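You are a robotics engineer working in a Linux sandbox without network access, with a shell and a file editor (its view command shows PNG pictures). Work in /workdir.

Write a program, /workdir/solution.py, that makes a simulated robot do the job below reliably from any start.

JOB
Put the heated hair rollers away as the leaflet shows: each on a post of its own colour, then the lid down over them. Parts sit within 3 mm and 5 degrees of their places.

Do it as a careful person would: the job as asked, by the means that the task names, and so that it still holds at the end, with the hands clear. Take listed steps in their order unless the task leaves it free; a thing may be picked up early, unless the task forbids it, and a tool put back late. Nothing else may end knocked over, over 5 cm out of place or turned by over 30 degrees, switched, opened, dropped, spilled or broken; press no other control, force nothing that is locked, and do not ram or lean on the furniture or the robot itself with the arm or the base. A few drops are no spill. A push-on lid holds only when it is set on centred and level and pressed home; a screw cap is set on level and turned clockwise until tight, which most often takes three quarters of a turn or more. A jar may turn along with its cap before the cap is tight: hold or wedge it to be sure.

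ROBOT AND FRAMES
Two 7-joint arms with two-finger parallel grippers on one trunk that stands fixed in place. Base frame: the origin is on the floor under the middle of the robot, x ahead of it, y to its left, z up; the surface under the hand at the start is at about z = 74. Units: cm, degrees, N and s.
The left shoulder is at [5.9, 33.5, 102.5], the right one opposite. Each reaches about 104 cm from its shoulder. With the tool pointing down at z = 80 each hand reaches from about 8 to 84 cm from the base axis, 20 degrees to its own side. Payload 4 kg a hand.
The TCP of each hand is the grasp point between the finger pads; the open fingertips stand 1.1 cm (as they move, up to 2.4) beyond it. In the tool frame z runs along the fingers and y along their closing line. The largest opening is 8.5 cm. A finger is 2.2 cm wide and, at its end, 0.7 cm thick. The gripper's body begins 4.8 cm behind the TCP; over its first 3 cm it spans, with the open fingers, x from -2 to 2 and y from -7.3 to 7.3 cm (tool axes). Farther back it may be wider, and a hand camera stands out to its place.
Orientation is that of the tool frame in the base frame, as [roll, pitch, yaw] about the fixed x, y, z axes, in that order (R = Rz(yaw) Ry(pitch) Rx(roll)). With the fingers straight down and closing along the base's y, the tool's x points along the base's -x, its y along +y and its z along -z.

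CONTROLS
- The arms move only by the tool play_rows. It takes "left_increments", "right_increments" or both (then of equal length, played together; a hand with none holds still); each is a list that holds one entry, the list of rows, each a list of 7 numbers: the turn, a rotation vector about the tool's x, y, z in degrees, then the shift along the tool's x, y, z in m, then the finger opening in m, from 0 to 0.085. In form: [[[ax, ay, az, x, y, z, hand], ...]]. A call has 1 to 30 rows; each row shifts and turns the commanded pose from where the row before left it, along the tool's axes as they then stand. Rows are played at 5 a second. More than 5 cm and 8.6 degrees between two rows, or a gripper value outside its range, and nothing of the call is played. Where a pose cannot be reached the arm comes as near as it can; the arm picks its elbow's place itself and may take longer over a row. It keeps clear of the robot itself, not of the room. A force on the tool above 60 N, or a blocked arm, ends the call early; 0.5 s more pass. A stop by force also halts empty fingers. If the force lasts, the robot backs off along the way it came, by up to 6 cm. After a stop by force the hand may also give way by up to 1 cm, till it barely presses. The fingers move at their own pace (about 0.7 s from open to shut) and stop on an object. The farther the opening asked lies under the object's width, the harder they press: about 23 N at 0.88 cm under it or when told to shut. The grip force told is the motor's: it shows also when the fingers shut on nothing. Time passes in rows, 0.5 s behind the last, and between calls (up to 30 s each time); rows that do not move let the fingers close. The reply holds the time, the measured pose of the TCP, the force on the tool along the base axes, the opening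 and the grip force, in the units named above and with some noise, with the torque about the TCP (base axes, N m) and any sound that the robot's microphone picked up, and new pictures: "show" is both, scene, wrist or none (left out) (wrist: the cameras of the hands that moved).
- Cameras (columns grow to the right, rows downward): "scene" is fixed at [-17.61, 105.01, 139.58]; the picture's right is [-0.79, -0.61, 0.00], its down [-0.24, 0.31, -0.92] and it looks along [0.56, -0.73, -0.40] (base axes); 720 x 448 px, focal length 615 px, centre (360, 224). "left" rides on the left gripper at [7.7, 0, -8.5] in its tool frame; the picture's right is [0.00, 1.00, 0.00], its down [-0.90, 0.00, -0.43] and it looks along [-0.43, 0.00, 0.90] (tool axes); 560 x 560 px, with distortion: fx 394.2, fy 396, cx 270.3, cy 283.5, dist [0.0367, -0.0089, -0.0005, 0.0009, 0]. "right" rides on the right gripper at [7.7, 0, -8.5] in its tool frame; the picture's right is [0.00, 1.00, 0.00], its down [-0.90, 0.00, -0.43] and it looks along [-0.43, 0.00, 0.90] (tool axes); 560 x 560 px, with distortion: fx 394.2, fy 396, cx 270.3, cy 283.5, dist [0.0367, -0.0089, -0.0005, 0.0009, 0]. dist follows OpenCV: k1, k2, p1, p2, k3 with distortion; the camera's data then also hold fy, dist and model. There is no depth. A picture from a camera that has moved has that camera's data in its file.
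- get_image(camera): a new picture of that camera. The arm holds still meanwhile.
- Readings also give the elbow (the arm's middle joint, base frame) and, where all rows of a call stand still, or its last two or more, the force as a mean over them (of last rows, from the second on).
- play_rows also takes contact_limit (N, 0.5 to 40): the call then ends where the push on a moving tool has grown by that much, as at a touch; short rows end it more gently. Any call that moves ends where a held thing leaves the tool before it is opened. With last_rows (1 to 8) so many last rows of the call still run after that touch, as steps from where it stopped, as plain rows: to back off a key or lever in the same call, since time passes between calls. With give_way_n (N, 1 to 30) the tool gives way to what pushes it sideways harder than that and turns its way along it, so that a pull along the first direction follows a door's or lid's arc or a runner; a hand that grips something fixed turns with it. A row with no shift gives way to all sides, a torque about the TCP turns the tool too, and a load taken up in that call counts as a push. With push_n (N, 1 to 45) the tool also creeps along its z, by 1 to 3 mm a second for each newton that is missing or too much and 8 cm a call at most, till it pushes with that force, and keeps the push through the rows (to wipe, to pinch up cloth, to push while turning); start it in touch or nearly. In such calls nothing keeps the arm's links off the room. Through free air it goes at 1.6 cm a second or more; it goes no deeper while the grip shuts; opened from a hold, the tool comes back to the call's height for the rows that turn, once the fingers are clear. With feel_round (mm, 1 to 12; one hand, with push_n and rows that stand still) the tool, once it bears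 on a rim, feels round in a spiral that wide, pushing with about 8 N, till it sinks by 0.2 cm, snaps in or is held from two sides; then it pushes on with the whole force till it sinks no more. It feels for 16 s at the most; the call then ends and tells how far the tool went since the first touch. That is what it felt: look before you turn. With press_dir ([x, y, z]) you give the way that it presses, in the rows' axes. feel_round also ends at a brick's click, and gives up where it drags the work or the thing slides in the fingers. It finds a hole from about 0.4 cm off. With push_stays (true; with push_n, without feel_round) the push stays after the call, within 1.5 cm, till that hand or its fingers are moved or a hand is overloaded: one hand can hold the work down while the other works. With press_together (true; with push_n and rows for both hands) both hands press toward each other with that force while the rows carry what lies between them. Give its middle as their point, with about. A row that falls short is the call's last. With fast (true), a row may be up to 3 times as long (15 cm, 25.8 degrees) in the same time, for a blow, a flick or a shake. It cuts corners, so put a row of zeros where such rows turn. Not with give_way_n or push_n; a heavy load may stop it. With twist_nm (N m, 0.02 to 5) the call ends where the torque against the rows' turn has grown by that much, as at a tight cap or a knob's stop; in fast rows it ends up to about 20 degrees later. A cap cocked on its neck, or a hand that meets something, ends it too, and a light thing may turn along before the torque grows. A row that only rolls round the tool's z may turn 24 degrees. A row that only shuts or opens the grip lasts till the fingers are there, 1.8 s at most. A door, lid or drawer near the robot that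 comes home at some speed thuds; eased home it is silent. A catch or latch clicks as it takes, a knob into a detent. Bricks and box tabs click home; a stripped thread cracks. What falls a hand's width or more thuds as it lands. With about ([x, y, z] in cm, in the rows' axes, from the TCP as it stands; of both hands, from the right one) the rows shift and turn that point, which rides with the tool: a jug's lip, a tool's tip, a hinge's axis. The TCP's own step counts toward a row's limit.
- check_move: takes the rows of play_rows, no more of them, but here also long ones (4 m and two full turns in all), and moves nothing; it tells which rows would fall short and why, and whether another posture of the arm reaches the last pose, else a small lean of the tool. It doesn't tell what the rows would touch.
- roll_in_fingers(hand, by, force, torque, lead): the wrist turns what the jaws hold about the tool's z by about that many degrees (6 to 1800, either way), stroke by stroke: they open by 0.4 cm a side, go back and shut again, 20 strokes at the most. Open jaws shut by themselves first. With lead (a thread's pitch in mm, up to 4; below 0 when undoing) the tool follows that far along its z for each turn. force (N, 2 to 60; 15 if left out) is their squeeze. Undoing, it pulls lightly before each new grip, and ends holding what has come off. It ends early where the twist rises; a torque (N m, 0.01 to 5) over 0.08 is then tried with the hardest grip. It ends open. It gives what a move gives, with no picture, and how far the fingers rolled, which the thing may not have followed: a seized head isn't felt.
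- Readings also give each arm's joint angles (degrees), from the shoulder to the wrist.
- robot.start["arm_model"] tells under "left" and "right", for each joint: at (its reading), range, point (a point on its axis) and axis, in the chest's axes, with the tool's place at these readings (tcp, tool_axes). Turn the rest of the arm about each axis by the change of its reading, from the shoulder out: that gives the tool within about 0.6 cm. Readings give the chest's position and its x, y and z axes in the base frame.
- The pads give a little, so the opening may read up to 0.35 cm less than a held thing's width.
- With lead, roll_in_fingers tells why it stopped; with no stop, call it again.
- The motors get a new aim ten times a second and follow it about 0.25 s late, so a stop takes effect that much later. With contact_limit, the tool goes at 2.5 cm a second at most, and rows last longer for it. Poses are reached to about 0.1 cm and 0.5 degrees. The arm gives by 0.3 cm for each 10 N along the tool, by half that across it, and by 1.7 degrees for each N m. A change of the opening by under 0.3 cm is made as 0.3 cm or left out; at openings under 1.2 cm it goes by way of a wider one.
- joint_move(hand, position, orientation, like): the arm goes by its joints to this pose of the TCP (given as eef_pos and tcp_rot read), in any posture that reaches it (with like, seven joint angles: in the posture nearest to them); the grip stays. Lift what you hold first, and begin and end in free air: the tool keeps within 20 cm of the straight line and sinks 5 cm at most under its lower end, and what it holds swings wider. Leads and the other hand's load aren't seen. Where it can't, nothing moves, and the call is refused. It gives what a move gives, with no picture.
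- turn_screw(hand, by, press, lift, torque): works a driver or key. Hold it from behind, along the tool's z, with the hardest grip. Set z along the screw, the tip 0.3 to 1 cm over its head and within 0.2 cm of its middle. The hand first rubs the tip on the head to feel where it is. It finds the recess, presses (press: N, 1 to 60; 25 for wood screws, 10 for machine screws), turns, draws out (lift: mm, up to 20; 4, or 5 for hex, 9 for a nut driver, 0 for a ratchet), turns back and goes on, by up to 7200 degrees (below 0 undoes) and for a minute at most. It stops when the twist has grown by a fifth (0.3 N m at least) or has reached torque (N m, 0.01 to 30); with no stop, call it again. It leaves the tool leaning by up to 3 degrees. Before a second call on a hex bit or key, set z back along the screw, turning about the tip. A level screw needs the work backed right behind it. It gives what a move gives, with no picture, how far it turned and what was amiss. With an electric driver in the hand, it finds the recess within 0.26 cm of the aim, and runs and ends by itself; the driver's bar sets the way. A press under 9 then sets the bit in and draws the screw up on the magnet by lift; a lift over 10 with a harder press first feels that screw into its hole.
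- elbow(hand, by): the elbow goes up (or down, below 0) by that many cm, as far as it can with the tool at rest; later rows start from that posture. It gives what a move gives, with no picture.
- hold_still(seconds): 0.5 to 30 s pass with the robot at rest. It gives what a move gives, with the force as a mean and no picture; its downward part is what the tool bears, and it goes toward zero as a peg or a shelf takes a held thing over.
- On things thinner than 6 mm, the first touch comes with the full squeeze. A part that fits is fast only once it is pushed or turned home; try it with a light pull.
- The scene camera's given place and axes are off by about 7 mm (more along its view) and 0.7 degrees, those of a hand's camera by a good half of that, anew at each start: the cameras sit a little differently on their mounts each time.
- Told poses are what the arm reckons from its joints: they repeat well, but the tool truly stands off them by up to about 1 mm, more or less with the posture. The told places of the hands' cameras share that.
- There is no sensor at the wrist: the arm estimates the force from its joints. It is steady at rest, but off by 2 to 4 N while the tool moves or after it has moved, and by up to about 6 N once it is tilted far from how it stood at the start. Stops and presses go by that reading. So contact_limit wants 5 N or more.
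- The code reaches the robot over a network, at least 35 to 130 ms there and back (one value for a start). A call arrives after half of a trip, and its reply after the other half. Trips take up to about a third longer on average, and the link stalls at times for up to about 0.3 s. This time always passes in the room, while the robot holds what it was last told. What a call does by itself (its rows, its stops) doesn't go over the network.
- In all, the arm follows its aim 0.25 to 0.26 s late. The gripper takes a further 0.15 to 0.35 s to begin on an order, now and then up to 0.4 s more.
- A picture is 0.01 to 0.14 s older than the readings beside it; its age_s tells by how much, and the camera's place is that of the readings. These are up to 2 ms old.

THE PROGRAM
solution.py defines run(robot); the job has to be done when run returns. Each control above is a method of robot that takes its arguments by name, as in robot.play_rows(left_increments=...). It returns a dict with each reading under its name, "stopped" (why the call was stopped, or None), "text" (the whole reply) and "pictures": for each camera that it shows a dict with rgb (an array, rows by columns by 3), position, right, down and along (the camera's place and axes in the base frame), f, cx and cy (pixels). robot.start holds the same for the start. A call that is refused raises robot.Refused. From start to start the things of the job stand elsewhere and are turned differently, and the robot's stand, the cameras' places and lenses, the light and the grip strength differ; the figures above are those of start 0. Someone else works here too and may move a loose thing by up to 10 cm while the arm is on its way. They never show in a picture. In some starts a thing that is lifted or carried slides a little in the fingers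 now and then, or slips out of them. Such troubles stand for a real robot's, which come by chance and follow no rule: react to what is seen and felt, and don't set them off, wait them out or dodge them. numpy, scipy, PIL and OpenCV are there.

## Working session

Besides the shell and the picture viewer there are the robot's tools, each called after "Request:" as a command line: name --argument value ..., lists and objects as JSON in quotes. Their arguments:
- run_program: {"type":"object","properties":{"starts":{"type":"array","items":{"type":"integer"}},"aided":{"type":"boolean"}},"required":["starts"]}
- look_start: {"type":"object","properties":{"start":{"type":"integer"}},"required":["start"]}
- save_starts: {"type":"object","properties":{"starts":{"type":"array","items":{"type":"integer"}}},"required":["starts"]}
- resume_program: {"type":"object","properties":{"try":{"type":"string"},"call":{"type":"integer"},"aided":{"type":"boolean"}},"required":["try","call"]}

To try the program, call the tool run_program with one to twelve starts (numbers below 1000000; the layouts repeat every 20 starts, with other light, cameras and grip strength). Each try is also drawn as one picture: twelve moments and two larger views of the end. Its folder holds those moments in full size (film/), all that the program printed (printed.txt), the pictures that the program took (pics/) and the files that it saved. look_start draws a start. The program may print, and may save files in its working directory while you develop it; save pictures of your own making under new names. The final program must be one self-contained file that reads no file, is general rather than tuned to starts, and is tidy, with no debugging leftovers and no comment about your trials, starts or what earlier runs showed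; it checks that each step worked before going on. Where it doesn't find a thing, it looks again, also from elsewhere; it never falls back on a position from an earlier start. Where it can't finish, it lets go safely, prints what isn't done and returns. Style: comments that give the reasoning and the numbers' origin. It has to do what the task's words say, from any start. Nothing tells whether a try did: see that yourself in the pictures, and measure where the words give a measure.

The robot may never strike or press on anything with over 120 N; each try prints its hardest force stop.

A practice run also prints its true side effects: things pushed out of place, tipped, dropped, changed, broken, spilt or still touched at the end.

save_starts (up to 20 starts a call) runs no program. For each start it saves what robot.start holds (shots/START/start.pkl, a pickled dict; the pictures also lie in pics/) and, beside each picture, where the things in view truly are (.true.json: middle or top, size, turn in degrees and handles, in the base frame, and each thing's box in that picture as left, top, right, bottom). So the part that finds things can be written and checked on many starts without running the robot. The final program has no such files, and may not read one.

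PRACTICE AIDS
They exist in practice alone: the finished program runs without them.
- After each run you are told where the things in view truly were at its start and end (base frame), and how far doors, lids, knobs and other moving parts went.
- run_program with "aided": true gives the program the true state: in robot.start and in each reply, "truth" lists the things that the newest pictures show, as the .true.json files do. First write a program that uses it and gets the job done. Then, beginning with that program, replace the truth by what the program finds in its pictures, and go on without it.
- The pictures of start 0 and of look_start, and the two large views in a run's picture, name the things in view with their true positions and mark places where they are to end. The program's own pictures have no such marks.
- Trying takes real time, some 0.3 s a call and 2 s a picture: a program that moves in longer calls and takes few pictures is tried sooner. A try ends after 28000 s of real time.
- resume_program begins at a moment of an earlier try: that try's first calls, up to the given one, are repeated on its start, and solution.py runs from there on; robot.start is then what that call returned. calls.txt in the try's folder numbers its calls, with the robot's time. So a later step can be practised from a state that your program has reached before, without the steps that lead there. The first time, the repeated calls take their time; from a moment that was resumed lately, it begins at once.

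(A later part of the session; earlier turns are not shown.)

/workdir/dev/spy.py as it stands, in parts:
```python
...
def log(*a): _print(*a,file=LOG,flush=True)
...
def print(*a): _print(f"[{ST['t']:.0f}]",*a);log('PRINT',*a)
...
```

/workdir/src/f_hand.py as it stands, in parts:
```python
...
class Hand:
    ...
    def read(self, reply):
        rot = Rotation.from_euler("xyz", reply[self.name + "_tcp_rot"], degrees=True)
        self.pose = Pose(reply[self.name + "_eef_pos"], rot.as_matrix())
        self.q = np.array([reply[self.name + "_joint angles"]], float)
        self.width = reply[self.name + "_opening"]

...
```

```bash
cd /workdir && cat src/h_job.py; cat dev/spy.py; cat build.sh; cat lg.sh; cat dev/ed.py
```

```text
# ---------------------------------------------------------------- the job

TOUCH = 8.0     # the force reading is off by up to 6 N, so a touch has to be more than that
HALF_TURNS = Pose(R=turns(Z, [0, 180]))
# Across the handle, the fingertips 0.4 cm over the lid's top.
LID_GRIP = Grip("handle", Pose((LID[2] + 0.4 + finger_tip(HANDLE[0])) * Z, turns(Z, 90) @ DOWN), HANDLE[0], 0.0)


def differ(a, b, shift, degrees):
    return norm(a.p - b.p) > shift or angle(a.R.T, b.R.T).max() > degrees


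class Load:
    """What a hand has gripped: a roller of that kind or, with no kind, the lid. pose is in the tool frame."""

    def __init__(self, hand, kind, grip):
        self.hand, self.kind, self.grip = hand, kind, grip
        self.note(grip.tool.inverse())

    def note(self, pose):
        self.pose = pose
        self.hand.load = [Roller(self.kind, pose).solid()] if self.kind else lid_solids(pose)

    def measure(self, view):
        """Where the picture gives no clear outline, the last known pose stands; the way down is felt anyway."""
        gripped = self.grip.tool.inverse()
        if abs(gripped.y[1]) > 0.9:     # one held by its ends is only laid down again
            self.note((measure_held_roller(view, self.kind, gripped) if self.kind else measure_held_lid(view, gripped)) or self.pose)
        view.load = self.hand.opaque_load()

    def check(self):
        if not self.hand.holds(self.grip.width):
            self.hand.world.trail = self.hand.pose.p
            raise Mishap(f"the {self.kind.name + ' roller' if self.kind else 'lid'} has left the fingers")


class Job:
    def __init__(self, robot):
        self.robot, self.world = robot, World()
        self.hands = [Hand(robot, name, self.world) for name in ("left", "right")]
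        self.hands[0].other, self.hands[1].other = self.hands[::-1]
        self.views = []             # the pictures taken before the cameras are calibrated
        self.calibrated = False
        self.lost = 0               # how many things the last search has left unfound

    # ---- looking

    def picture(self, hand):
        """The pause lets the arm settle, as a picture is up to 0.14 s older than its readings."""
        hand.read(self.robot.hold_still(seconds=0.5))
        view = View(self.robot.get_image(camera=hand.name)["pictures"][hand.name], hand)
        if not self.calibrated:
            self.views.append(view)
        return view

    def nearest_first(self, point):
        return sorted(self.hands, key=lambda hand: norm(hand.arm.shoulder - point))

    def look_at(self, point, distance, yaw, leans=(0, 20, 38), ways=None, hands=None):
        """Aims a tool at the point and returns what its camera shows. The tool leans toward the given headings, else
        away from the shoulder, which spares reach. At a yaw of 100 toward its own side the last joint is mid-range."""
        for hand in hands or self.nearest_first(point):
            for turn, lean, way in product((0, 40, -40), leans, ways or [heading(point - hand.arm.shoulder)]):
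                R = turns(turns(Z, way) @ Y, -lean) @ turns(Z, hand.side * yaw + turn) @ DOWN
                tool = hand.lifted(Pose(point - distance * R[:, 2], R))
                if len(hand.stands(tool)):
                    hand.other.park()
                    if hand.travel(tool):
                        return observe(self.world, self.picture(hand))
        return []

    def search(self, found):
        """Looks over the table until found() holds, then once more from the other side. From 32 cm a picture
        covers about 54 by 34 cm, so these places overlap."""
        x, y, _ = self.world.board.p
        start = self.world.board.p if self.world.trail is None else np.append(self.world.trail[:2], TABLE)
        points = sorted(grid([x - 22, x + 6], y + np.arange(-46, 51, 24), [TABLE]), key=lambda point: norm(point - start))
        for yaw, point in product((100, -80), [start] + points):
            if found():
                break
            self.look_at(point, 32, yaw)

    def heater(self):
        self.search(lambda: self.world.heater)
        if not self.world.heater:
            raise Mishap("the heater is not to be seen")
        return self.world.heater

    def find_room(self):
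        """The first moves are only upward and about the tool's axis, as nothing is known yet."""
        self.views = [View(self.robot.start["pictures"][hand.name], hand) for hand in self.hands]
        for hand in self.hands:
            hand.read(self.robot.elbow(hand=hand.name, by=10))
        for turn in (0, 45, 45):
            for hand in self.hands:
                hand.slide(Pose(hand.aim.p, turns(Z, hand.side * turn) @ hand.aim.R).raised_to(TABLE + 42))
                self.picture(hand)
            if see_room(self.world, self.views):
                for view in self.views:
                    observe(self.world, view)
                return
        raise Mishap("the board is not to be seen")

    def calibrate_cameras(self):
        """Each hand looks at the heater from four sides; then all the pictures so far are read anew."""
        world, first = self.world, 0
        for _ in range(3):
            for hand, (distance, yaw, lean) in product(self.hands, ((24, 10, 20), (28, 100, 0), (20, 170, 28), (18, 260, 0))):
                self.look_at(self.heater()(HEATER[2] * Z), distance, yaw, (lean, lean + 15, 45), hands=[hand])
            self.heater()
            error, used = calibrate(world, self.views[first:])
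            if error < 0.4 and all(sum(view.hand is hand for view in used) >= 3 for hand in self.hands):
                break
            first = len(self.views)     # these pictures disagree, as when the heater is moved between them
        self.calibrated, world.loose, world.lid = True, [], None
        see_room(world, self.views)
        for view in self.views:
            observe(world, view)

    def inspect(self, roller):
        """A standing roller is looked at from above, a lying one end-on: first the end that faces the arm."""
        point, other_side = roller.pose.p, 180 * (roller.inspections % 2)
        roller.inspections += 1
        if roller.upright():
            self.look_at(point, 20, 100 + other_side)
        else:
            outward = heading(point - self.nearest_first(point)[0].arm.shoulder)
            way = outward + wrap(heading(roller.pose.z) - outward, 180) + other_side
            self.look_at(point, 20, 100 + 90 * (roller.inspections > 2), (45, 32), (way, way + 30, way - 30))

    def take_stock(self):
        """Looks until everything is accounted for and every roller's closed end is known."""
        world = self.world
        for _ in range(25):
            self.lost = min(self.lost, world.missing())
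            unsure = [roller for roller in world.loose if roller.end_proof < SURE and roller.inspections < 4]
            if world.missing() > self.lost:
                self.search(lambda: world.missing() <= self.lost)
                self.lost = world.missing()
            elif unsure:
                self.inspect(unsure[0])
            else:
                break
        self.heater()

    def confirm(self, posts, seen=()):
        """Looks until a roller has shown on each of these posts. Where none does, the post counts as free again."""
        posts = [post for post in posts if post not in seen]
        for yaw in (100, 190, 280, 10):
            if posts:
                seen = self.look_at(self.heater()(posts[0].place * [0.5, 0.5, 2]), 20, yaw)
                posts = [post for post in posts if post not in seen]
        for post in posts:
            post.filled = False
        return not posts

    # ---- gripping and setting down, for rollers and lid alike

    def approach(self, hand, tools, costs, before, after):
        """Travels to before(tool) for the best tool pose that has a way there and on to after(tool); returns its index."""
        hand.other.park()
        for _, i in islice(hand.choices(tools, costs), 6):
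            if hand.travel(before(tools[i]), line(before(tools[i]), tools[i]), line(tools[i], after(tools[i]))):
                return i
        raise Mishap(f"the {hand.name} arm finds no way")

    def take(self, hand, thing, grip, tools, costs):
        """Measures the thing from 10 cm and again from 5 cm, follows it if it is a little off, and grips it."""
        world, seen = self.world, False
        hand.set_jaws(grip.width + WIDER_TO_TAKE)
        tool = tools[self.approach(hand, tools, costs, backed_off, lambda tool: tool.raised_to(CLEAR + 7))]
        # From 5 cm on the fingers have no more room to swerve than the 0.6 cm by which each stands open.
        for share, shift in ((0.5, 1.5), (0.0, 0.5)):
            before = world.pose_of(thing)
            seen |= thing in observe(world, self.picture(hand))
            now = world.pose_of(thing)
            if not now or differ(now, before, shift, 12) or not (share or seen):
                raise Mishap("what was to be gripped is not seen where it was")
            tool = now @ before.inverse() @ tool
            goal = tool + share * (backed_off(tool).p - tool.p)
            if world.slack(join(tool), hand.opening, thing).min() < 0:
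                raise Mishap("something is in the fingers' way")
            if not hand.steer(goal, contact_limit=TOUCH) and norm(hand.pose.p - goal.p) > 0.4:
                raise Mishap("the fingers met something on their way down")
        hand.set_jaws(0.0)
        if not hand.holds(grip.width):
            raise Mishap("the fingers did not get hold")

    def lower(self, load, spot, gap, on_heater, still_free=lambda: True):
        """Measures the load, and the heater in the same picture, from above and again from gap over the spot;
        then goes down until it touches. Returns the spot as last measured and how far over it the load stopped."""
        world, hand = self.world, load.hand
        for _ in range(2):
            view, before = self.picture(hand), world.heater
            load.check()
            load.measure(view)
            observe(world, view)
            if on_heater and (not world.heater or differ(world.heater, before, 1.0, 5)) or not still_free():
                raise Mishap("the place has changed")
            spot = world.heater @ before.inverse() @ spot if on_heater else spot
            hand.steer(spot @ load.pose.inverse() + gap * Z, contact_limit=TOUCH)
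            load.check()
        hand.steer(spot @ load.pose.inverse() + -0.15 * Z, step=1.0, contact_limit=TOUCH)
        load.check()
        return spot, (hand.pose @ load.pose).p[2] - spot.p[2]

    def release(self, hand):
        hand.load, self.world.lid_in_hand = [], False
        hand.set_jaws(min(8.5, hand.width + WIDER_TO_LEAVE))
        hand.slide(backed_off(hand.aim))

    def recover(self):
        """Lets go safely: what is still held is lowered until it touches, and the fingers are drawn back."""
        for hand in self.hands:
            low = hand.aim(hand.outline())[:, 2].min()
            if hand.load and hand.width > 1:
                hand.slide(hand.aim + (TABLE - 0.2 - low) * Z, contact_limit=TOUCH)
            if hand.opening == 0 or low < CLEAR - 1:
                self.release(hand)

    # ---- the steps

    def onto_post(self, load, post, spot):
        spot, short = self.lower(load, spot, POST + 0.6, True, lambda: not post.filled)
        if short > 1.0:                 # its rim stands on the post's tip, or it binds
            load.hand.feel_down()
            load.check()
            short = (load.hand.pose @ load.pose).p[2] - spot.p[2]
        if short > POST - 1.5:
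            raise Mishap("the roller does not go over its post")
        # Once it is 1.5 cm on, the post guides it, and it drops the rest if the fingers can go no deeper.
        self.release(load.hand)
        post.filled = True
        if self.confirm([post], observe(self.world, self.picture(load.hand))):
            self.world.setbacks.clear()
        else:
            self.world.loose.append(Roller(load.kind, spot + short * Z))

    def onto_table(self, load, spot):
        world = self.world
        _, short = self.lower(load, spot, 1.5, False, lambda: min(solid.distance(spot.p) for solid in world.things()) > LENGTH / 2)
        if short > 0.6:
            raise Mishap("the roller does not get down to the table")
        self.release(load.hand)
        world.loose.append(Roller(load.kind, spot))
        world.loose[-1].end_proof = SURE + 0.1
        observe(world, self.picture(load.hand))

    def move_roller(self, plan):
        """Each kind of place in the plan gets three tries, as long as the roller stays in the fingers."""
        world, hand, roller, grip = self.world, plan.hand, plan.roller, plan.grip
        world.setbacks[roller, hand, grip.name] += 1
        self.take(hand, roller, grip, *pick_stances(world, roller, grip))
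        world.loose.remove(roller)
        load = Load(hand, roller.kind, grip)
        for aim, _ in product(plan.aims, range(3)):
            try:
                self.heater()
                spots, surcharge = places(world, self.hands, roller.kind, aim)
                tools, costs = drop_stances(world, spots, surcharge, grip._replace(tool=load.pose.inverse()))
                i = self.approach(hand, tools, costs, hand.lifted, backed_off)
                if aim == "post":
                    return self.onto_post(load, world.free_posts(roller.kind)[i // len(SPINS)], tools[i] @ load.pose)
                return self.onto_table(load, tools[i] @ load.pose)
            except Mishap as trouble:
                if not hand.load:
                    raise
                load.check()
                print(f"{trouble}; trying again")
                world.setbacks[roller.kind, hand, grip.name] += 1
        raise Mishap("no place is found for the roller")

    def close_lid(self):
        """True if the lid is then seen on the heater, within 3 mm and 2 degrees of its place."""
        world = self.world
        if not world.lid:
            raise Mishap("the lid is not to be seen")

        def effort(hand):
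            ends = (hand.choices(pose @ HALF_TURNS @ LID_GRIP.tool, np.zeros(2)) for pose in (world.lid, world.heater + LEDGE * Z))
            return sum(next(end, [np.inf])[0] for end in ends) + 5 * world.setbacks["lid", hand]

        hand = min(self.hands, key=effort)
        world.setbacks["lid", hand] += 1
        self.take(hand, "lid", LID_GRIP, world.lid @ HALF_TURNS @ LID_GRIP.tool, np.zeros(2))
        world.lid, world.lid_in_hand, load = None, True, Load(hand, None, LID_GRIP)
        # The lid has about 0.15 cm of play round the deck. Where it lands on the deck's edge, it is tried that much aside.
        for aside in 0.2 * np.array([0 * X, 0 * X, X, -X, Y, -Y]):
            try:
                spots = self.heater() @ Pose(aside + LEDGE * Z) @ HALF_TURNS
                i = self.approach(hand, spots @ load.pose.inverse(), np.zeros(2), hand.lifted, backed_off)
                spot, short = self.lower(load, spots[i], 2.0, True)
                if short < 0.35:
                    break
            except Mishap as trouble:
                load.check()
                print(f"{trouble}; trying again")
        else:
            raise Mishap("the lid does not go down")
        hand.slide(hand.aim + -0.5 * Z, step=0.15, contact_limit=15)    # the arm gives 0.3 cm for 10 N: a light press home
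        self.release(hand)
        world.lid = spot
        seen = observe(world, self.picture(hand))
        for yaw in (100, 190, 280):
            if not ("lid" in seen and "heater" in seen):
                seen = self.look_at(spot(LID[2] * Z), 16, yaw)
        seats = self.heater() @ Pose(LEDGE * Z) @ HALF_TURNS
        return "lid" in seen and not all(differ(world.lid, seats[i], 0.3, 2) for i in (0, 1))

    def work(self):
        """Thirteen rollers take up to three moves each; the other rounds are for mishaps."""
        world, dead_ends = self.world, 0
        self.find_room()
        for _ in range(60):
            try:
                if not self.calibrated:
                    self.calibrate_cameras()
                self.take_stock()
                kind = next((kind for kind in KINDS if world.free_posts(kind)), None)
                plan = kind and plan_move(world, self.hands, kind)
                if plan:
                    self.move_roller(plan)
                elif kind or not world.lid:
                    dead_ends += 1
                    if dead_ends == 3:
                        break
                    self.lost, world.loose = 0, []      # everything is looked for afresh
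                    world.setbacks.clear()
                elif self.confirm(world.posts) and self.close_lid():
                    return True
            except (Mishap, self.robot.Refused) as trouble:
                print(f"{trouble}; planning anew")
                self.recover()
        return False


def run(robot):
    job, done = Job(robot), False
    try:
        done = job.work()
        job.recover()
        for hand in job.hands:
            hand.park()
    except (Mishap, robot.Refused) as trouble:
        print(trouble)
        job.recover()
    if done:
        print("Done: all rollers are on their posts and the lid is down.")
    else:
        left = [f"{len(job.world.free_posts(kind))} {kind.name}" for kind in KINDS if job.world.free_posts(kind)]
        print("Not done: " + (", ".join(left) + " roller(s) not on their posts; " if left else "") + "the lid is not seen down.")


# ======== development wrapper
import pickle, time, traceback
np.set_printoptions(precision=2,suppress=True,linewidth=220)
LOG=open('log.txt','w');SH=[];ST=dict(truth=None,job=None,t=0)
def log(*a): _print(*a,file=LOG,flush=True)
_print=print
def print(*a): _print(f"[{ST['t']:.0f}]",*a);log('PRINT',*a)
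class Spy:
    def __init__(s,r): s.r=r;s.start=r.start;s.Refused=r.Refused;s.n=0
    def __getattr__(s,n):
        def f(**k):
            s.n+=1
            try: r=getattr(s.r,n)(**k)
            except s.r.Refused as e: log('  REFUSED',n,e,np.array(k.get('like',0)));raise
            ST['t']=r.get('time',ST['t'])
            if n=='get_image': ST['truth']=r.get('truth')
            elif n!='hold_still':
                h=k.get('hand') or ('left' if 'left_increments' in k else 'right')
                extra=[l for l in r['text'].split('\n') if not l.startswith(('left_','right_','time','chest','truth')) and 'allow a turn' not in l]
                log(f"  c{s.n} {r['time']:6.1f} {n[:5]} {h[0]} n={len(k.get(h+'_increments',[[]])[0])} {k.get('contact_limit','')}",r[h+'_eef_pos'],r[h+'_tcp_rot'],'F',r[h+'_wrist_force'],'w',r[h+'_opening'],np.round(r[h+'_joint angles']).astype(int),extra or '')
            return r
        return f
def P2(p): return p and (np.array(p.p),np.array(p.R)) or None
_View=View
class View(_View):
    def __init__(s,picture,hand):
        super().__init__(picture,hand);w=hand.world;s.id=len(SH);s.truth=ST['truth']
        SH.append(dict(tag=sys._getframe(2).f_code.co_name,cam=hand.name,pic={k:(cv2.imencode('.png',v)[1] if k=='rgb' else v) for k,v in picture.items()},truth=s.truth,p=np.array(hand.pose.p),R=np.array(hand.pose.R),width=hand.width,
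            filled=[p.filled for p in w.posts],oq=hand.other.q,q=hand.q,loose=[(o.kind.name,np.array(o.pose.p),np.array(o.pose.R),o.end_proof) for o in w.loose],heater=P2(w.heater),lid=P2(w.lid),board=w.board and np.array(w.board.p),leaflet=w.leaflet,
            mount=P2(hand.mount),cast=hand.cast,lid_in_hand=w.lid_in_hand,load=[(P2(o.pose),o.half,o.round) for o in hand.load],t=ST['t']))
import sys
def terr(T,name,p):
    c=[t for t in T or [] if name in t['name']]
    if not c: return ''
    t=min(c,key=lambda t:norm(p-t['centre']));return f"err{p-t['centre']} tilt {t['tilt']}"
_observe=observe
def observe(w,v):
    old=list(w.loose);t0=time.process_time();seen=_observe(w,v)
    d=lambda o:f"{o.kind.name[:2]}{'' if o.upright() else 'L'}{o.pose.p.round(1)}e{o.end_proof:.1f}"
    log(f"view {v.id} {SH[v.id]['tag']} {v.hand.name} cpu {time.process_time()-t0:.1f}",[x for x in seen if isinstance(x,str)],'posts',[w.posts.index(x) for x in seen if isinstance(x,Post)],'rollers',sum(isinstance(x,Roller) for x in seen),'missing',w.missing(),
        'heater',w.heater and (w.heater.p,round(float(heading(w.heater.x)),1)),'NEW',[d(o) for o in w.loose if o not in old],'GONE',[d(o) for o in old if o not in w.loose])
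    return seen
_calibrate=calibrate
def calibrate(w,views):
    r=_calibrate(w,views);log('calibrate',r[0],[v.id for v in r[1]],[(h.mount.p,Rotation.from_matrix(np.array(h.mount.R)).as_rotvec(degrees=True)) for h in ST['job'].hands],w.heater.p,w.board.p,w.leaflet);return r
def wrapm(cls,name,before=None,after=None):
    f=getattr(cls,name)
    def g(s,*a,**k):
        if before: before(s,*a)
        r=f(s,*a,**k)
        if after: after(s,r,*a)
        return r
    setattr(cls,name,g)
wrapm(Job,'__init__',after=lambda s,r,*a:ST.update(job=s))
wrapm(Job,'move_roller',lambda s,p:log('==',p.roller.kind.name,p.roller.pose.p,'up' if p.roller.upright() else f'lying {heading(p.roller.pose.z):.0f}',f'proof {p.roller.end_proof:.1f}',p.hand.name,p.aims,p.grip.name,f'cost {p.cost:.1f}'))
wrapm(Job,'take',after=lambda s,r,h,thing,*a:log('taken',s.world.pose_of(thing).p,terr(ST['truth'],'lid' if thing=='lid' else thing.kind.name,s.world.pose_of(thing)(5.3*Z*(thing=='lid')))))
def meas(s,r,v):
    g=s.grip.tool.inverse();P=v.tool@s.pose;SH[v.id]['held']=(s.kind and s.kind.name,*P2(g))
    log('held: slid',P.p-(v.tool@g).p,f'swung {angle(s.pose.z,g.z):.1f}',terr(v.truth,s.kind.name if s.kind else 'lid',P(5.3*Z*(not s.kind))))
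wrapm(Load,'measure',after=meas)
wrapm(Job,'lower',after=lambda s,r,*a:log(f'short {r[1]:.2f}'))
wrapm(Job,'inspect',lambda s,o:log('inspect',o.kind.name,o.pose.p,o.upright(),o.end_proof),lambda s,r,o:log('  ->',o.end_proof))
wrapm(Hand,'feel_down',lambda s:print('FEEL'))
wrapm(Job,'close_lid',lambda s:log('== lid'),lambda s,r:log('lid result',r,s.world.lid and (s.world.heater.inverse()@s.world.lid).p))
_run=run
def run(robot):
    ST['truth']=robot.start.get('truth');t0=time.process_time()
    try: _run(Spy(robot))
    except Exception: print(traceback.format_exc())
    finally:
        print(f'cpu {time.process_time()-t0:.0f} views {len(SH)}');pickle.dump(SH,open('shots.pkl','wb'))
def st(s,r,goal): log('   steer',sys._getframe(2).f_code.co_name,r,'pose-goal',s.pose.p-goal.p,'pose-aim',s.pose.p-s.aim.p,'before',ST['off'],'rot',Rotation.from_matrix(s.pose.R@goal.R.T).as_rotvec(degrees=True),'rot before',ST['roff'])
wrapm(Hand,'steer',lambda s,g:ST.update(off=s.pose.p-s.aim.p,roff=Rotation.from_matrix(s.pose.R@s.aim.R.T).as_rotvec(degrees=True)),st)
#!/bin/bash
cd /workdir; cat src/a_head.py src/b_geometry.py src/c_arm.py src/d_world.py src/e_vision.py src/e_finding.py src/f_hand.py src/g_plan.py src/h_job.py "$@" > solution.py; python -m py_compile solution.py && wc solution.py
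sed -E "s/np\.float64//g; s/array//g; s/NEW \[\]//; s/GONE \[\]//; s/ +/ /g; s/heater \(\(\(.*\) +$//; s/heater \(\(\[[^N]*NEW/NEW/; s/cpu [0-9.]+ //" | cut -c1-${1:-240}
def sub(f,a,b,n=1):
    f='/workdir/src/'+{'a':'a_head','b':'b_geometry','c':'c_arm','d':'d_world','v':'e_vision','e':'e_finding','f':'f_hand','g':'g_plan','h':'h_job'}[f]+'.py'
    s=open(f).read();assert s.count(a)>=1,(f,a);assert n==0 or s.count(a)==1,('several',f,a);open(f,'w').write(s.replace(a,b))
```

```bash
cd /workdir && ls runs && grep -h -E "steer|short|FEEL|held:|^==|taken" runs/009_start45/log.txt | head -70 | cut -c1-220
```

```text
002_start0
003_start15
004_start15
005_start0
005_start2
006_start21
006_start22
006_start23
006_start25
006_start26
006_start27
006_start29
006_start33
006_start34
006_start39
007_start41
007_start44
008_start41
008_start44
009_start43
009_start45
009_start47
009_start50
009_start53
009_start59
== purple [ 50.73 -19.43  78.13] up proof 6.6 right ('post', 'stand') side 0 cost 1.0
   steer take True pose-goal [ 0.02  0.02 -0.05] pose-aim [-0.01  0.01 -0.04] before [-0.03 -0.01  0.01] rot [0.04 0.02 0.1 ] rot before [-0.01  0.   -0.  ]
   steer take True pose-goal [0.02 0.06 0.01] pose-aim [ 0.03  0.07 -0.  ] before [ 0.    0.01 -0.02] rot [-0.    0.09  0.1 ] rot before [ 0.03  0.02 -0.  ]
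taken [ 50.75 -19.37  78.15] err[0.05 0.03 0.05] tilt 0
held: slid [ 0.05  0.02 -0.1 ] swung 0.5 err[ 0.03  0.1  -0.03] tilt 0
   steer lower True pose-goal [-0.    0.06 -0.  ] pose-aim [ 0.    0.02 -0.04] before [ 0.01 -0.04 -0.04] rot [-0.25  0.35 -0.17] rot before [ 0.04 -0.26 -0.15]
held: slid [ 0.02  0.03 -0.09] swung 0.4 err[-0.02  0.05  0.  ] tilt 0
   steer lower True pose-goal [ 0.01 -0.06 -0.02] pose-aim [-0.01 -0.03  0.  ] before [-0.03  0.04  0.02] rot [0.11 0.01 0.32] rot before [-0.14  0.03 -0.32]
   steer lower True pose-goal [0.02 0.01 0.1 ] pose-aim [ 0.01 -0.02  0.1 ] before [-0.01 -0.03  0.  ] rot [ 0.11  0.01 -0.08] rot before [-0.03  0.04 -0.  ]
short -0.05
== purple [44.65 -0.13 77.09] up proof 11.0 left ('post', 'stand') side 0 cost 1.2
   steer take True pose-goal [ 0.02  0.03 -0.  ] pose-aim [-0.01  0.03  0.07] before [-0.03 -0.    0.07] rot [ 0.05 -0.11 -0.1 ] rot before [ 0.03 -0.11 -0.1 ]
   steer take True pose-goal [ 0.01 -0.04  0.01] pose-aim [ 0.02 -0.01  0.07] before [0.01 0.04 0.06] rot [-0.11  0.47 -0.1 ] rot before [ 0.08 -0.22 -0.2 ]
== purple [44.62 -0.29 77.15] up proof 13.0 left ('post', 'stand') side 0 cost 0.7
== purple [39.82  8.44 77.12] up proof 1.0 left ('post', 'stand') side 0 cost 1.0
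   steer take True pose-goal [-0.01  0.03 -0.  ] pose-aim [-0.02  0.01  0.04] before [-0.01 -0.03  0.04] rot [ 0.14  0.03 -0.1 ] rot before [ 0.14 -0.08 -0.1 ]
   steer take True pose-goal [-0.03 -0.02 -0.02] pose-aim [-0.03 -0.01  0.06] before [0.   0.01 0.08] rot [-0.27  0.25  0.1 ] rot before [ 0.29 -0.15 -0.2 ]
taken [39.81  8.35 77.14] err[ 0.01 -0.05  0.04] tilt 0
== purple [71.42 12.43 78.11] up proof 9.5 left ('post', 'stand') side 15 cost 1.2
   steer take True pose-goal [-0.1   0.03 -0.03] pose-aim [-0.02  0.06 -0.03] before [0.08 0.03 0.  ] rot [-0.19 -0.29  0.15] rot before [0.12 0.21 0.13]
   steer take True pose-goal [-0.04  0.09 -0.06] pose-aim [-0.04  0.12 -0.03] before [-0.    0.03  0.02] rot [ 0.3   0.02 -0.32] rot before [-0.16 -0.18  0.25]
taken [71.33 12.34 78.1 ] err[ 0.03 -0.06  0.  ] tilt 0
held: slid [ 0.01 -0.05  0.1 ] swung 0.4 err[ 0.04 -0.09  0.06] tilt 0
   steer lower True pose-goal [ 0.01 -0.04  0.02] pose-aim [ 0.02  0.06 -0.02] before [ 0.01  0.09 -0.05] rot [ 0.12 -0.02 -0.22] rot before [0.01 0.13 0.27]
held: slid [ 0.11 -0.04  0.05] swung 2.1 err[ 0.09 -0.02  0.07] tilt 0
   steer lower True pose-goal [-0.01  0.01 -0.03] pose-aim [0.03 0.07 0.02] before [0.04 0.06 0.05] rot [-0.04 -0.21 -0.23] rot before [0.13 0.11 0.05]
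   steer lower True pose-goal [0.08 0.01 0.19] pose-aim [0.11 0.08 0.21] before [0.03 0.07 0.02] rot [-0.04 -0.51  0.37] rot before [ 0.09 -0.1  -0.18]
short 0.05
== purple [ 72.66 -20.36  78.1 ] up proof 3.7 right ('post', 'stand') side 15 cost 2.0
   steer take True pose-goal [-0.07  0.    0.04] pose-aim [-0.03 -0.05 -0.05] before [ 0.04 -0.05 -0.08] rot [-0.21  0.08 -0.33] rot before [-0.14 -0.01  0.17]
   steer take True pose-goal [-0.02 -0.03 -0.05] pose-aim [ 0.02 -0.07 -0.15] before [ 0.04 -0.03 -0.1 ] rot [0.33 0.35 0.23] rot before [-0.36  0.07 -0.15]
taken [ 72.54 -20.33  78.08] err[-0.06  0.07 -0.02] tilt 0
held: slid [0.01 0.1  0.25] swung 1.9 err[-0.07  0.04 -0.  ] tilt 3
   steer lower True pose-goal [-0.03 -0.02 -0.07] pose-aim [ 0.04 -0.04 -0.23] before [ 0.07 -0.01 -0.16] rot [0.07 0.2  0.2 ] rot before [-0.14 -0.23 -0.35]
held: slid [0.05 0.15 0.21] swung 2.4 err[-0.05  0.1  -0.08] tilt 1
   steer lower True pose-goal [-0.01  0.02 -0.01] pose-aim [ 0.02 -0.04 -0.16] before [ 0.03 -0.06 -0.15] rot [-0.23  0.15  0.18] rot before [ 0.01 -0.1  -0.24]
   steer lower True pose-goal [0.01 0.02 0.04] pose-aim [ 0.03 -0.02 -0.12] before [ 0.02 -0.04 -0.16] rot [-0.14  0.1   0.08] rot before [-0.22  0.06 -0.06]
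short -0.11
== purple [32.06 10.13 75.85] lying 153 proof 1.3 right ('stand', 'lay') side 72 cost 11.1
   steer take True pose-goal [-0.01 -0.02 -0.01] pose-aim [-0.02 -0.06 -0.06] before [-0.01 -0.03 -0.04] rot [-0.08  0.05  0.19] rot before [ 0.    0.01 -0.03]
   steer take True pose-goal [-0.03  0.02 -0.01] pose-aim [-0.05 -0.03 -0.  ] before [-0.02 -0.05  0.01] rot [-0.08  0.06  0.07] rot before [0.01 0.01 0.09]
taken [31.9  10.23 75.94] err[-0.1   0.03  0.04] tilt 90
== purple [27.12 37.25 75.89] lying 134 proof 1.3 left ('lay',) ends 0.6 cost 24.6
   steer take True pose-goal [-0.    0.01 -0.02] pose-aim [-0.03  0.03  0.01] before [-0.02  0.02  0.04] rot [0.   0.   0.18] rot before [ 0.01 -0.13  0.06]
   steer take True pose-goal [-0.08 -0.01 -0.06] pose-aim [-0.09 -0.   -0.05] before [-0.02  0.01  0.01] rot [-0.06  0.08 -0.35] rot before [-0.05 -0.19  0.19]
taken [27.12 37.28 75.9 ] err[ 0.02 -0.02  0.  ] tilt 90
held: slid [0. 0. 0.] swung 0.0 err[-0.04 -0.05  0.33] tilt 91
   steer lower True pose-goal [ 0.02  0.04 -0.  ] pose-aim [-0.02 -0.01  0.03] before [-0.04 -0.05  0.03] rot [0.01 0.14 0.05] rot before [0.01 0.14 0.05]
held: slid [0. 0. 0.] swung 0.0 err[ 0.03 -0.06  0.38] tilt 91
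   steer lower True pose-goal [ 0.01  0.04 -0.03] pose-aim [-0.    0.03 -0.02] before [-0.01 -0.01  0.01] rot [ 0.25 -0.31  0.05] rot before [0.03 0.28 0.1 ]
   steer lower False pose-goal [ 0.07 -0.03  0.5 ] pose-aim [0. 0. 0.] before [-0.    0.03 -0.02] rot [-0.42  0.04  0.05] rot before [ 0.28 -0.03  0.14]
short 0.35
== purple [36.04 -4.11 75.87] lying -141 proof 0.8 left ('stand', 'lay') side 65 cost 6.5
   steer take True pose-goal [-0.   -0.08 -0.02] pose-aim [-0.02 -0.02 -0.02] before [-0.02  0.06  0.  ] rot [ 0.41 -0.08  0.04] rot before [-0.21 -0.17 -0.1 ]
   steer take True pose-goal [ 0.04  0.01 -0.05] pose-aim [ 0.01 -0.02 -0.04] before [-0.02 -0.04  0.01] rot [0.03 0.25 0.09] rot before [ 0.14 -0.17 -0.06]
taken [36.   -4.05 75.92] err[-0.    0.05  0.02] tilt 89
held: slid [-0.01  0.03  0.02] swung 0.8 err[ 0.   -0.    0.01] tilt 1
   steer lower True pose-goal [-0.02 -0.03 -0.08] pose-aim [-0.01 -0.06 -0.09] before [ 0.01 -0.03 -0.01] rot [-0.13 -0.01 -0.06] rot before [-0.    0.04  0.01]
held: slid [-0.02 -0.01  0.02] swung 1.4 err[-0.04  0.02 -0.01] tilt 0
   steer lower True pose-goal [-0.01 -0.08 -0.06] pose-aim [-0.03 -0.07 -0.07] before [-0.02  0.01 -0.01] rot [-0.31 -0.15  0.01] rot before [ 0.27 -0.18  0.  ]
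   steer lower True pose-goal [0.06 0.03 0.18] pose-aim [ 0.03 -0.04  0.11] before [-0.03 -0.07 -0.07] rot [-0.22  0.38  0.03] rot before [-0.04 -0.33  0.01]
short 0.04
== purple [40.59 45.53 77.11] up proof 1.8 left ('post', 'stand') side 15 cost 3.1
   steer take True pose-goal [-0.06 -0.05  0.05] pose-aim [-0.03 -0.08 -0.  ] before [ 0.03 -0.04 -0.05] rot [-0.04  0.08 -0.43] rot before [0.08 0.06 0.1 ]
   steer take True pose-goal [-0.01 -0.07 -0.02] pose-aim [-0.05 -0.13 -0.01] before [-0.03 -0.05  0.02] rot [-0.02  0.12  0.17] rot before [ 0.09  0.06 -0.3 ]
taken [40.56 45.51 77.12] err[0.06 0.01 0.02] tilt 0
held: slid [ 0.01 -0.02  0.11] swung 2.2 err[-0.03 -0.11  0.05] tilt 0
   steer lower True pose-goal [0.03 0.   0.01] pose-aim [-0.04 -0.09 -0.06] before [-0.07 -0.09 -0.06] rot [ 0.04 -0.22  0.02] rot before [-0.05 -0.1   0.06]
held: slid [0.   0.01 0.14] swung 1.0 err[-0.   -0.09  0.09] tilt 2
   steer lower True pose-goal [-0.06  0.02 -0.03] pose-aim [-0.1  -0.04 -0.07] before [-0.03 -0.06 -0.04] rot [ 0.17  0.31 -0.09] rot before [-0.01 -0.23  0.05]
```

```bash
cd /workdir && cat dev/lab2.py; cat dev/k1.py; cat dev/k2.py
```

```text
exec(open('dev/lab.py').read())
exec(compile(open('src/h_job.py').read(),'h_job','exec'))
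def state(s,w,H):
    h=H[s['cam']];h.mount=Pose(*s['mount']);h.cast=s['cast'];h.green_seen=1e9;h.load=[Solid(Pose(*p),2*half,r) for p,half,r in s['load']]
    w.board=None if s['board'] is None else Pose(s['board']);w.leaflet=s['leaflet'];w.heater=s['heater'] and Pose(*s['heater']);w.lid=s['lid'] and Pose(*s['lid']);w.lid_in_hand=s['lid_in_hand'];w.loose=[]
    for k,p,R,e in s['loose']: w.loose.append(Roller(KN[k],Pose(p,R)));w.loose[-1].end_proof=e
    for p,f in zip(w.posts,s['filled']): p.filled=f
    return mk(s,H)
_fit=fit;Q=[]
def fit(*a):
    r=_fit(*a);Q.append(r);return r
def crop(v,pose,parts,colour,label,sc=1.6,bl=()):
    c=v.pixels(pose.p);M=np.array([[sc,0,230-c[0]*sc],[0,sc,230-c[1]*sc]])
    rgb=(255*(v.picture['rgb'][:,:,::-1]/255.)**.7).astype(np.uint8)
    im=cv2.warpAffine(rgb,M,(460,460),flags=cv2.INTER_CUBIC)
    lk=cv2.warpAffine((np.dstack([v.like['bare']*.5,(1-v.without([]))*.3,v.like[colour]])*255).clip(0,255).astype(np.uint8),M,(460,460))
    for part in parts:
        pts,_=v.outline(pose,part);pts=pts[v.sees(pose(pts),bl)]
        for u in v.pixels(pose(pts)): cv2.circle(im,tuple((M@[*u,1]).round().astype(int)),1,(0,255,255),-1)
    cv2.putText(im,label,(5,18),0,.6,(0,255,255));return np.vstack([im,lk])
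# n:i:x,y  -> the roller near x,y in view i
exec(open('dev/lab2.py').read())
t=[]
for a in sys.argv[1:]:
    n,i,xy=a.split(':');S,w,H=load(int(n));s=S[int(i)];v=state(s,w,H);xy=np.array(eval(xy))
    o=min(w.loose,key=lambda o:norm(o.pose.p[:2]-xy));Q.clear();bl=blockers_of(w,v,o)
    print(a,o.kind.name,o.pose.p,o.upright(),'share',v.share(o.kind.name,o.solid().grown(-0.4).skin(1.5),bl))
    r,q=measure_roller(w,v,o);print('  ',r and r.pose.p,q,[(f.pose.p,int(f.matched),round(float(f.quality),2)) for f in Q])
    t.append(crop(v,Q[0].pose,roller_parts(v,o),o.kind.name,a,sc=40/v.scale(o.pose.p),bl=bl))
tile(t,4)
# jumps of stored roller poses against the truth, over whole runs
exec(open('dev/lab2.py').read())
for n in eval(sys.argv[1]):
    S,w,H=load(n);known={};prev=set()
    for i,s in enumerate(S[:-1]):
        bad=set()
        for k,p,R,e in S[i+1]['loose']:
            T=[t for t in s['truth'] or [] if k in t['name']]
            if not T or i<12: continue
            t=min(T,key=lambda t:norm(p-t['centre']));d=norm(p-t['centre'])
            o=min([(norm(p-q),norm(q-t['centre'])) for k2,q,_,_ in s['loose'] if k2==k],default=(9,9))
            if .35<d<4 and o[0]>1e-6: print(f"{n}:{i}:{p[0]:.0f},{p[1]:.0f}",s['tag'],k,'L' if abs(R[2,2])<.7 else '',f'err {d:.2f} was {o[1]:.2f}',p-t['centre'])
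```

```bash
cd /workdir && cat dev/lab.py; cat > dev/m1.py <<'E'
import re,glob,numpy as np
np.set_printoptions(precision=3,suppress=True,linewidth=200)
rows={}
for f in glob.glob('runs/009*/log.txt'):
    L=open(f).read().split('\n');seq=[]
    for l in L:
        if l.startswith('   steer'):
            v=[np.array(x.split(),float) for x in re.findall(r'\[([^\]]*)\]',l)]
            seq.append((l.split()[1],l.split()[2],v))
        elif l.startswith('short') and len(seq)>=3:
            for k in (1,2,3): rows.setdefault(f'lower{4-k}',[]).append((seq[-k],float(l.split()[1])))
            if float(l.split()[1])>1: print(f,l,[ (s[2][0],s[2][3]) for s in seq[-2:]])
            seq=[]
        elif l.startswith('taken'):
            for k in (1,2): rows.setdefault(f'take{3-k}',[]).append((seq[-k],0))
            seq=[]
for k,r in sorted(rows.items()):
    r=[x for x in r if x[0][1]=='True']
    pg=np.array([x[0][2][0] for x in r]);pa=np.array([x[0][2][1] for x in r]);b=np.array([x[0][2][2] for x in r]);rot=np.array([x[0][2][3] for x in r]);rb=np.array([x[0][2][4] for x in r])
    print(k,len(r),'pose-goal rms',pg.std(0),'pose-aim rms',pa.std(0),'corr',[round(np.corrcoef(pa[:,i],b[:,i])[0,1],2) for i in range(3)],'rot',rot.std(0),'rot unaided',(rot+rb).std(0),[round(np.corrcoef((rot+rb)[:,i],rb[:,i])[0,1],2) for i in range(3)])
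E
python dev/m1.py
```

```text
import sys,pickle,glob,time,os
for f in 'a_head b_geometry c_arm d_world e_vision e_finding f_hand g_plan'.split():
    if os.path.exists(f'src/{f}.py'): exec(compile(open(f'src/{f}.py').read(),f,'exec'))
np.set_printoptions(precision=2,suppress=True,linewidth=200)
class R0: pass
def load(n):
    f=sorted(glob.glob(f'runs/*start{n}/shots.pkl'))[-1] if isinstance(n,int) else n
    S=pickle.load(open(f,'rb'));k=int(f.split('start')[1].split('/')[0])%20
    r=R0();r.start=pickle.load(open(f'shots/{k}/start.pkl','rb'));w=World()
    H={h:Hand(r,h,w) for h in('left','right')};H['left'].other,H['right'].other=H['right'],H['left']
    return S,w,H
def mk(s,H):
    h=H[s['cam']];h.pose=Pose(s['p'],s['R']);h.width=s['width'];h.q=s['q'];h.other.q=s['oq']
    return View(dict(s['pic'],rgb=cv2.imdecode(s['pic']['rgb'],1)),h)
KN={k.name:k for k in KINDS}
def setw(w,s):
    w.board=Pose(s['board']);w.leaflet=(w.board.p[1]-22,w.board.p[1]+22);w.heater=Pose(*s['heater']);w.lid=s['lid'] and Pose(*s['lid'])
    w.loose=[Roller(KN[k],Pose(p,R)) for k,p,R in s['loose']]
    for p,f in zip(w.posts,s['filled']): p.filled=f
def draw(view,items,sc=2,crop=None):
    im=cv2.resize(view.picture['rgb'][:,:,::-1].copy(),None,fx=sc,fy=sc,interpolation=cv2.INTER_CUBIC)
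    for pose,parts,bl in items:
        for p in parts:
            pts,_=view.outline(pose,p);pts=pts[view.sees(pose(pts),bl)]
            for u in view.pixels(pose(pts)): cv2.circle(im,tuple(((u+.5)*sc-.5).round().astype(int)),1 if sc>1 else 0,(0,255,255),-1)
    return im
def tile(t,cols,out='view/a.jpg'):
    t=list(t)
    while len(t)%cols:t.append(t[0]*0)
    cv2.imwrite(out,np.vstack([np.hstack(t[i:i+cols]) for i in range(0,len(t),cols)]),[cv2.IMWRITE_JPEG_QUALITY,93])
STARTS=[21,22,23,25,26,27,29,33,34,39]

def calibrated(n,H):
    f=f'view/M{n}.pkl'
    if os.path.exists(f):
        x=pickle.load(open(f,'rb'));H['left'].mount=nudge(x[:6]);H['right'].mount=nudge(x[6:])
runs/009_start45/log.txt short 1.86 [(array([-0.01,  0.03,  0.05]), array([-0.31, -0.1 , -0.11])), (array([0.1 , 0.09, 2.01]), array([-0.2 , -0.15, -0.13]))]
runs/009_start59/log.txt short 2.31 [(array([-0.02, -0.05, -0.02]), array([ 0.24, -0.34, -0.13])), (array([0.16, 0.05, 2.45]), array([-0.17, -0.44, -0.06]))]
runs/009_start53/log.txt short 1.45 [(array([ 0.09,  0.01, -0.02]), array([-0.03, -0.02,  0.06])), (array([0.13, 0.04, 1.59]), array([-0.07, -0.44, -0.28]))]
lower1 111 pose-goal rms [0.034 0.04  0.036] pose-aim rms [0.047 0.048 0.062] corr [np.float64(0.74), np.float64(0.63), np.float64(0.82)] rot [0.168 0.175 0.186] rot unaided [0.169 0.152 0.17 ] [np.float64(0.37), np.float64(0.23), np.float64(0.44)]
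lower2 111 pose-goal rms [0.041 0.038 0.038] pose-aim rms [0.058 0.05  0.065] corr [np.float64(0.7), np.float64(0.67), np.float64(0.82)] rot [0.197 0.182 0.199] rot unaided [0.155 0.156 0.184] [np.float64(0.19), np.float64(0.31), np.float64(0.39)]
lower3 102 pose-goal rms [0.045 0.039 0.061] pose-aim rms [0.064 0.048 0.094] corr [np.float64(0.75), np.float64(0.69), np.float64(0.76)] rot [0.177 0.184 0.182] rot unaided [0.2   0.173 0.17 ] [np.float64(0.53), np.float64(0.38), np.float64(0.46)]
take1 114 pose-goal rms [0.047 0.04  0.044] pose-aim rms [0.049 0.045 0.061] corr [np.float64(0.51), np.float64(0.56), np.float64(0.76)] rot [0.146 0.144 0.156] rot unaided [0.165 0.154 0.192] [np.float64(0.52), np.float64(0.5), np.float64(0.59)]
take2 114 pose-goal rms [0.038 0.039 0.036] pose-aim rms [0.047 0.052 0.065] corr [np.float64(0.68), np.float64(0.66), np.float64(0.83)] rot [0.168 0.174 0.169] rot unaided [0.152 0.146 0.186] [np.float64(0.41), np.float64(0.34), np.float64(0.58)]
```

```bash
cd /workdir && export OMP_NUM_THREADS=1 && python dev/k2.py "[43,45,47,50,53,59]" 2>&1 | cut -c1-150
```

```text
43:31:42,10 lower purple L err 1.50 was 9.00 [ 0.   -0.05 -1.5 ]
43:36:47,48 lower purple  err 1.50 was 9.00 [ 0.1   0.05 -1.5 ]
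43:40:64,-7 lower pink  err 0.43 was 0.34 [-0.11 -0.42  0.02]
43:42:64,-7 onto_post pink  err 0.39 was 0.43 [-0.06 -0.39 -0.01]
43:61:46,-20 lower pink L err 1.40 was 9.00 [ 0.1  -0.05 -1.4 ]
43:66:65,4 lower pink  err 1.41 was 9.00 [ 0.1  -0.15 -1.4 ]
45:24:45,-9 take teal L err 0.49 was 0.26 [ 0.24 -0.14 -0.41]
45:46:36,-4 lower purple L err 1.10 was 9.00 [ 0.  -0.1 -1.1]
45:51:40,46 lower purple  err 1.50 was 9.00 [ 0.   0.  -1.5]
45:71:36,-4 lower pink L err 1.51 was 33.47 [-0.1  0.1 -1.5]
45:81:36,-4 lower pink L err 1.50 was 9.00 [ 0.   0.1 -1.5]
45:111:40,46 lower teal  err 1.60 was 9.00 [ 0.   0.  -1.6]
47:22:62,-11 lower pink  err 0.39 was 0.22 [-0.1  -0.15 -0.35]
47:38:36,-13 lower purple L err 1.60 was 9.00 [-0.1   0.05 -1.6 ]
47:43:44,46 lower purple  err 1.50 was 9.00 [ 0.    0.05 -1.5 ]
47:63:38,-25 lower pink L err 1.50 was 42.30 [ 0.   -0.05 -1.5 ]
47:73:45,-8 lower teal  err 0.57 was 0.06 [-0.28  0.49 -0.1 ]
47:73:52,-13 lower teal  err 1.50 was 9.01 [-0.1  -0.05 -1.5 ]
47:78:38,-25 lower pink L err 1.40 was 9.00 [ 0.1  -0.05 -1.4 ]
47:86:45,-8 take teal  err 0.88 was 0.05 [-0.17  0.18  0.85]
50:12:76,-35 look_at teal  err 0.37 was 0.08 [ 0.25 -0.27 -0.02]
50:14:41,-18 take pink  err 0.60 was 0.21 [-0.24 -0.17 -0.52]
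50:16:79,-26 look_at pink  err 0.43 was 0.09 [ 0.34 -0.25  0.  ]
50:19:79,-26 lower pink  err 0.63 was 0.43 [ 0.41 -0.48  0.01]
50:21:79,-26 onto_post pink  err 0.60 was 0.63 [ 0.38 -0.46  0.01]
50:22:71,-28 take purple  err 1.31 was 0.14 [-0.05  0.05  1.3 ]
50:26:41,-18 onto_post pink  err 0.67 was 0.13 [-0.39 -0.54 -0.01]
50:26:43,-8 onto_post teal L err 0.36 was 0.33 [-0.3  -0.2   0.03]
50:32:79,-26 take pink  err 0.36 was 0.07 [ 0.03 -0.36  0.04]
50:50:37,-24 lower pink L err 1.51 was 34.56 [ 0.15 -0.1  -1.5 ]
50:60:42,18 lower pink L err 1.50 was 9.00 [ 0.05  0.1  -1.5 ]
50:80:42,-8 lower teal L err 1.03 was 0.28 [-1.02 -0.14  0.06]
50:87:43,-8 take teal L err 0.45 was 1.03 [-0.43  0.09 -0.05]
50:92:39,24 lower teal  err 1.60 was 9.00 [-0.05  0.   -1.6 ]
53:35:40,20 lower purple L err 1.51 was 9.00 [-0.17 -0.07 -1.5 ]
53:40:40,59 lower purple  err 1.51 was 9.00 [ 0.03  0.13 -1.5 ]
53:65:40,20 lower pink L err 1.51 was 9.00 [-0.17 -0.07 -1.5 ]
53:70:40,59 lower pink  err 1.60 was 9.00 [-0.07  0.03 -1.6 ]
59:12:56,-11 look_at pink  err 1.05 was 0.04 [0.01 0.36 0.99]
59:15:56,-12 take pink  err 0.39 was 0.13 [-0.16  0.16 -0.32]
59:16:56,-12 take pink  err 0.36 was 0.39 [-0.1   0.15 -0.31]
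59:28:50,51 lower purple  err 1.51 was 79.55 [-0.1  0.1 -1.5]
59:38:36,-3 lower purple L err 1.50 was 9.00 [ 0.   0.1 -1.5]
59:43:50,51 lower purple  err 1.51 was 9.00 [-0.1  0.1 -1.5]
59:50:43,-13 take teal L err 1.05 was 0.07 [-0.69 -0.21 -0.76]
59:50:44,-20 take pink L err 0.43 was 0.09 [-0.43 -0.07 -0.03]
59:51:43,-13 take teal L err 0.58 was 1.05 [-0.58 -0.01  0.01]
59:68:36,-3 lower pink L err 1.50 was 9.00 [ 0.1  0.  -1.5]
59:69:44,-13 onto_table teal L err 1.23 was 0.14 [ 0.63 -0.1  -1.05]
59:93:42,34 lower teal  err 1.40 was 64.66 [ 0.   0.  -1.4]
59:103:42,-20 lower teal L err 1.45 was 9.00 [ 0.1   0.   -1.45]
```

```bash
cd /workdir && export OMP_NUM_THREADS=1 && python dev/k1.py 47:86:45,-8 50:22:71,-28 59:12:56,-11 59:50:43,-13 59:69:44,-13 50:80:42,-8 47:73:45,-8 50:14:41,-18 2>&1 | sed 's/array//g; s/np.float64//g' | cut -c1-220
```

```text
47:86:45,-8 teal [45.42 -8.04 77.12] True share ((0.4166666666666667), (1.0))
   [45.23 -7.82 77.95] 0.9629629629629629 [(([45.43, -8.05, 77.11]), 24, 0.83), (([45.23, -7.82, 77.95]), 26, 0.96)]
50:22:71,-28 purple [ 71.26 -28.43  78.11] True share ((0.43333333333333335), (1.0))
   [ 71.15 -28.25  79.4 ] 0.8928571428571429 [(([ 71.45, -28.43,  78.11]), 21, 0.72), (([ 71.15, -28.25,  79.4 ]), 25, 0.89)]
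59:12:56,-11 pink [ 56.42 -11.77  78.1 ] True share ((0.5666666666666667), (1.0))
   [ 56.41 -11.44  79.09] 1.0 [(([ 56.48, -11.84,  78.1 ]), 23, 0.74), (([ 56.41, -11.44,  79.09]), 31, 1.0)]
59:50:43,-13 teal [ 43.49 -13.04  75.16] False share ((0.95), (0.9988114875659608))
   [ 42.81 -13.21  74.34] 0.9505703422053232 [(([ 42.93, -12.97,  75.11]), 42, 0.79), (([ 42.81, -13.21,  74.34]), 50, 0.95)]
59:69:44,-13 teal [ 43.64 -12.99  75.11] False share ((0.6666666666666666), (1.0))
   [ 44.13 -13.1   74.05] 0.9512195121951219 [(([ 43.9 , -12.97,  75.14]), 32, 0.82), (([ 44.13, -13.1 ,  74.05]), 39, 0.95)]
50:80:42,-8 teal [42.93 -8.04 75.11] False share ((0.6), (0.9538681242201064))
   [42.18 -8.24 75.16] 0.8866995073891625 [(([42.18, -8.24, 75.16]), 18, 0.89)]
47:73:45,-8 teal [45.36 -7.97 77.07] True share ((1.0), (0.9968016942342123))
   [45.12 -7.51 77.  ] 1.3 [(([45.2 , -7.68, 77.03]), 59, 0.84), (([45.12, -7.51, 77.  ]), 68, 1.0)]
50:14:41,-18 pink [ 41.54 -17.8   77.1 ] True share ((0.6333333333333333), (0.9336691404643812))
   [ 41.36 -17.77  76.58] 0.9166666666666666 [(([ 41.49, -17.67,  77.06]), 28, 0.76), (([ 41.36, -17.77,  76.58]), 33, 0.92)]
```

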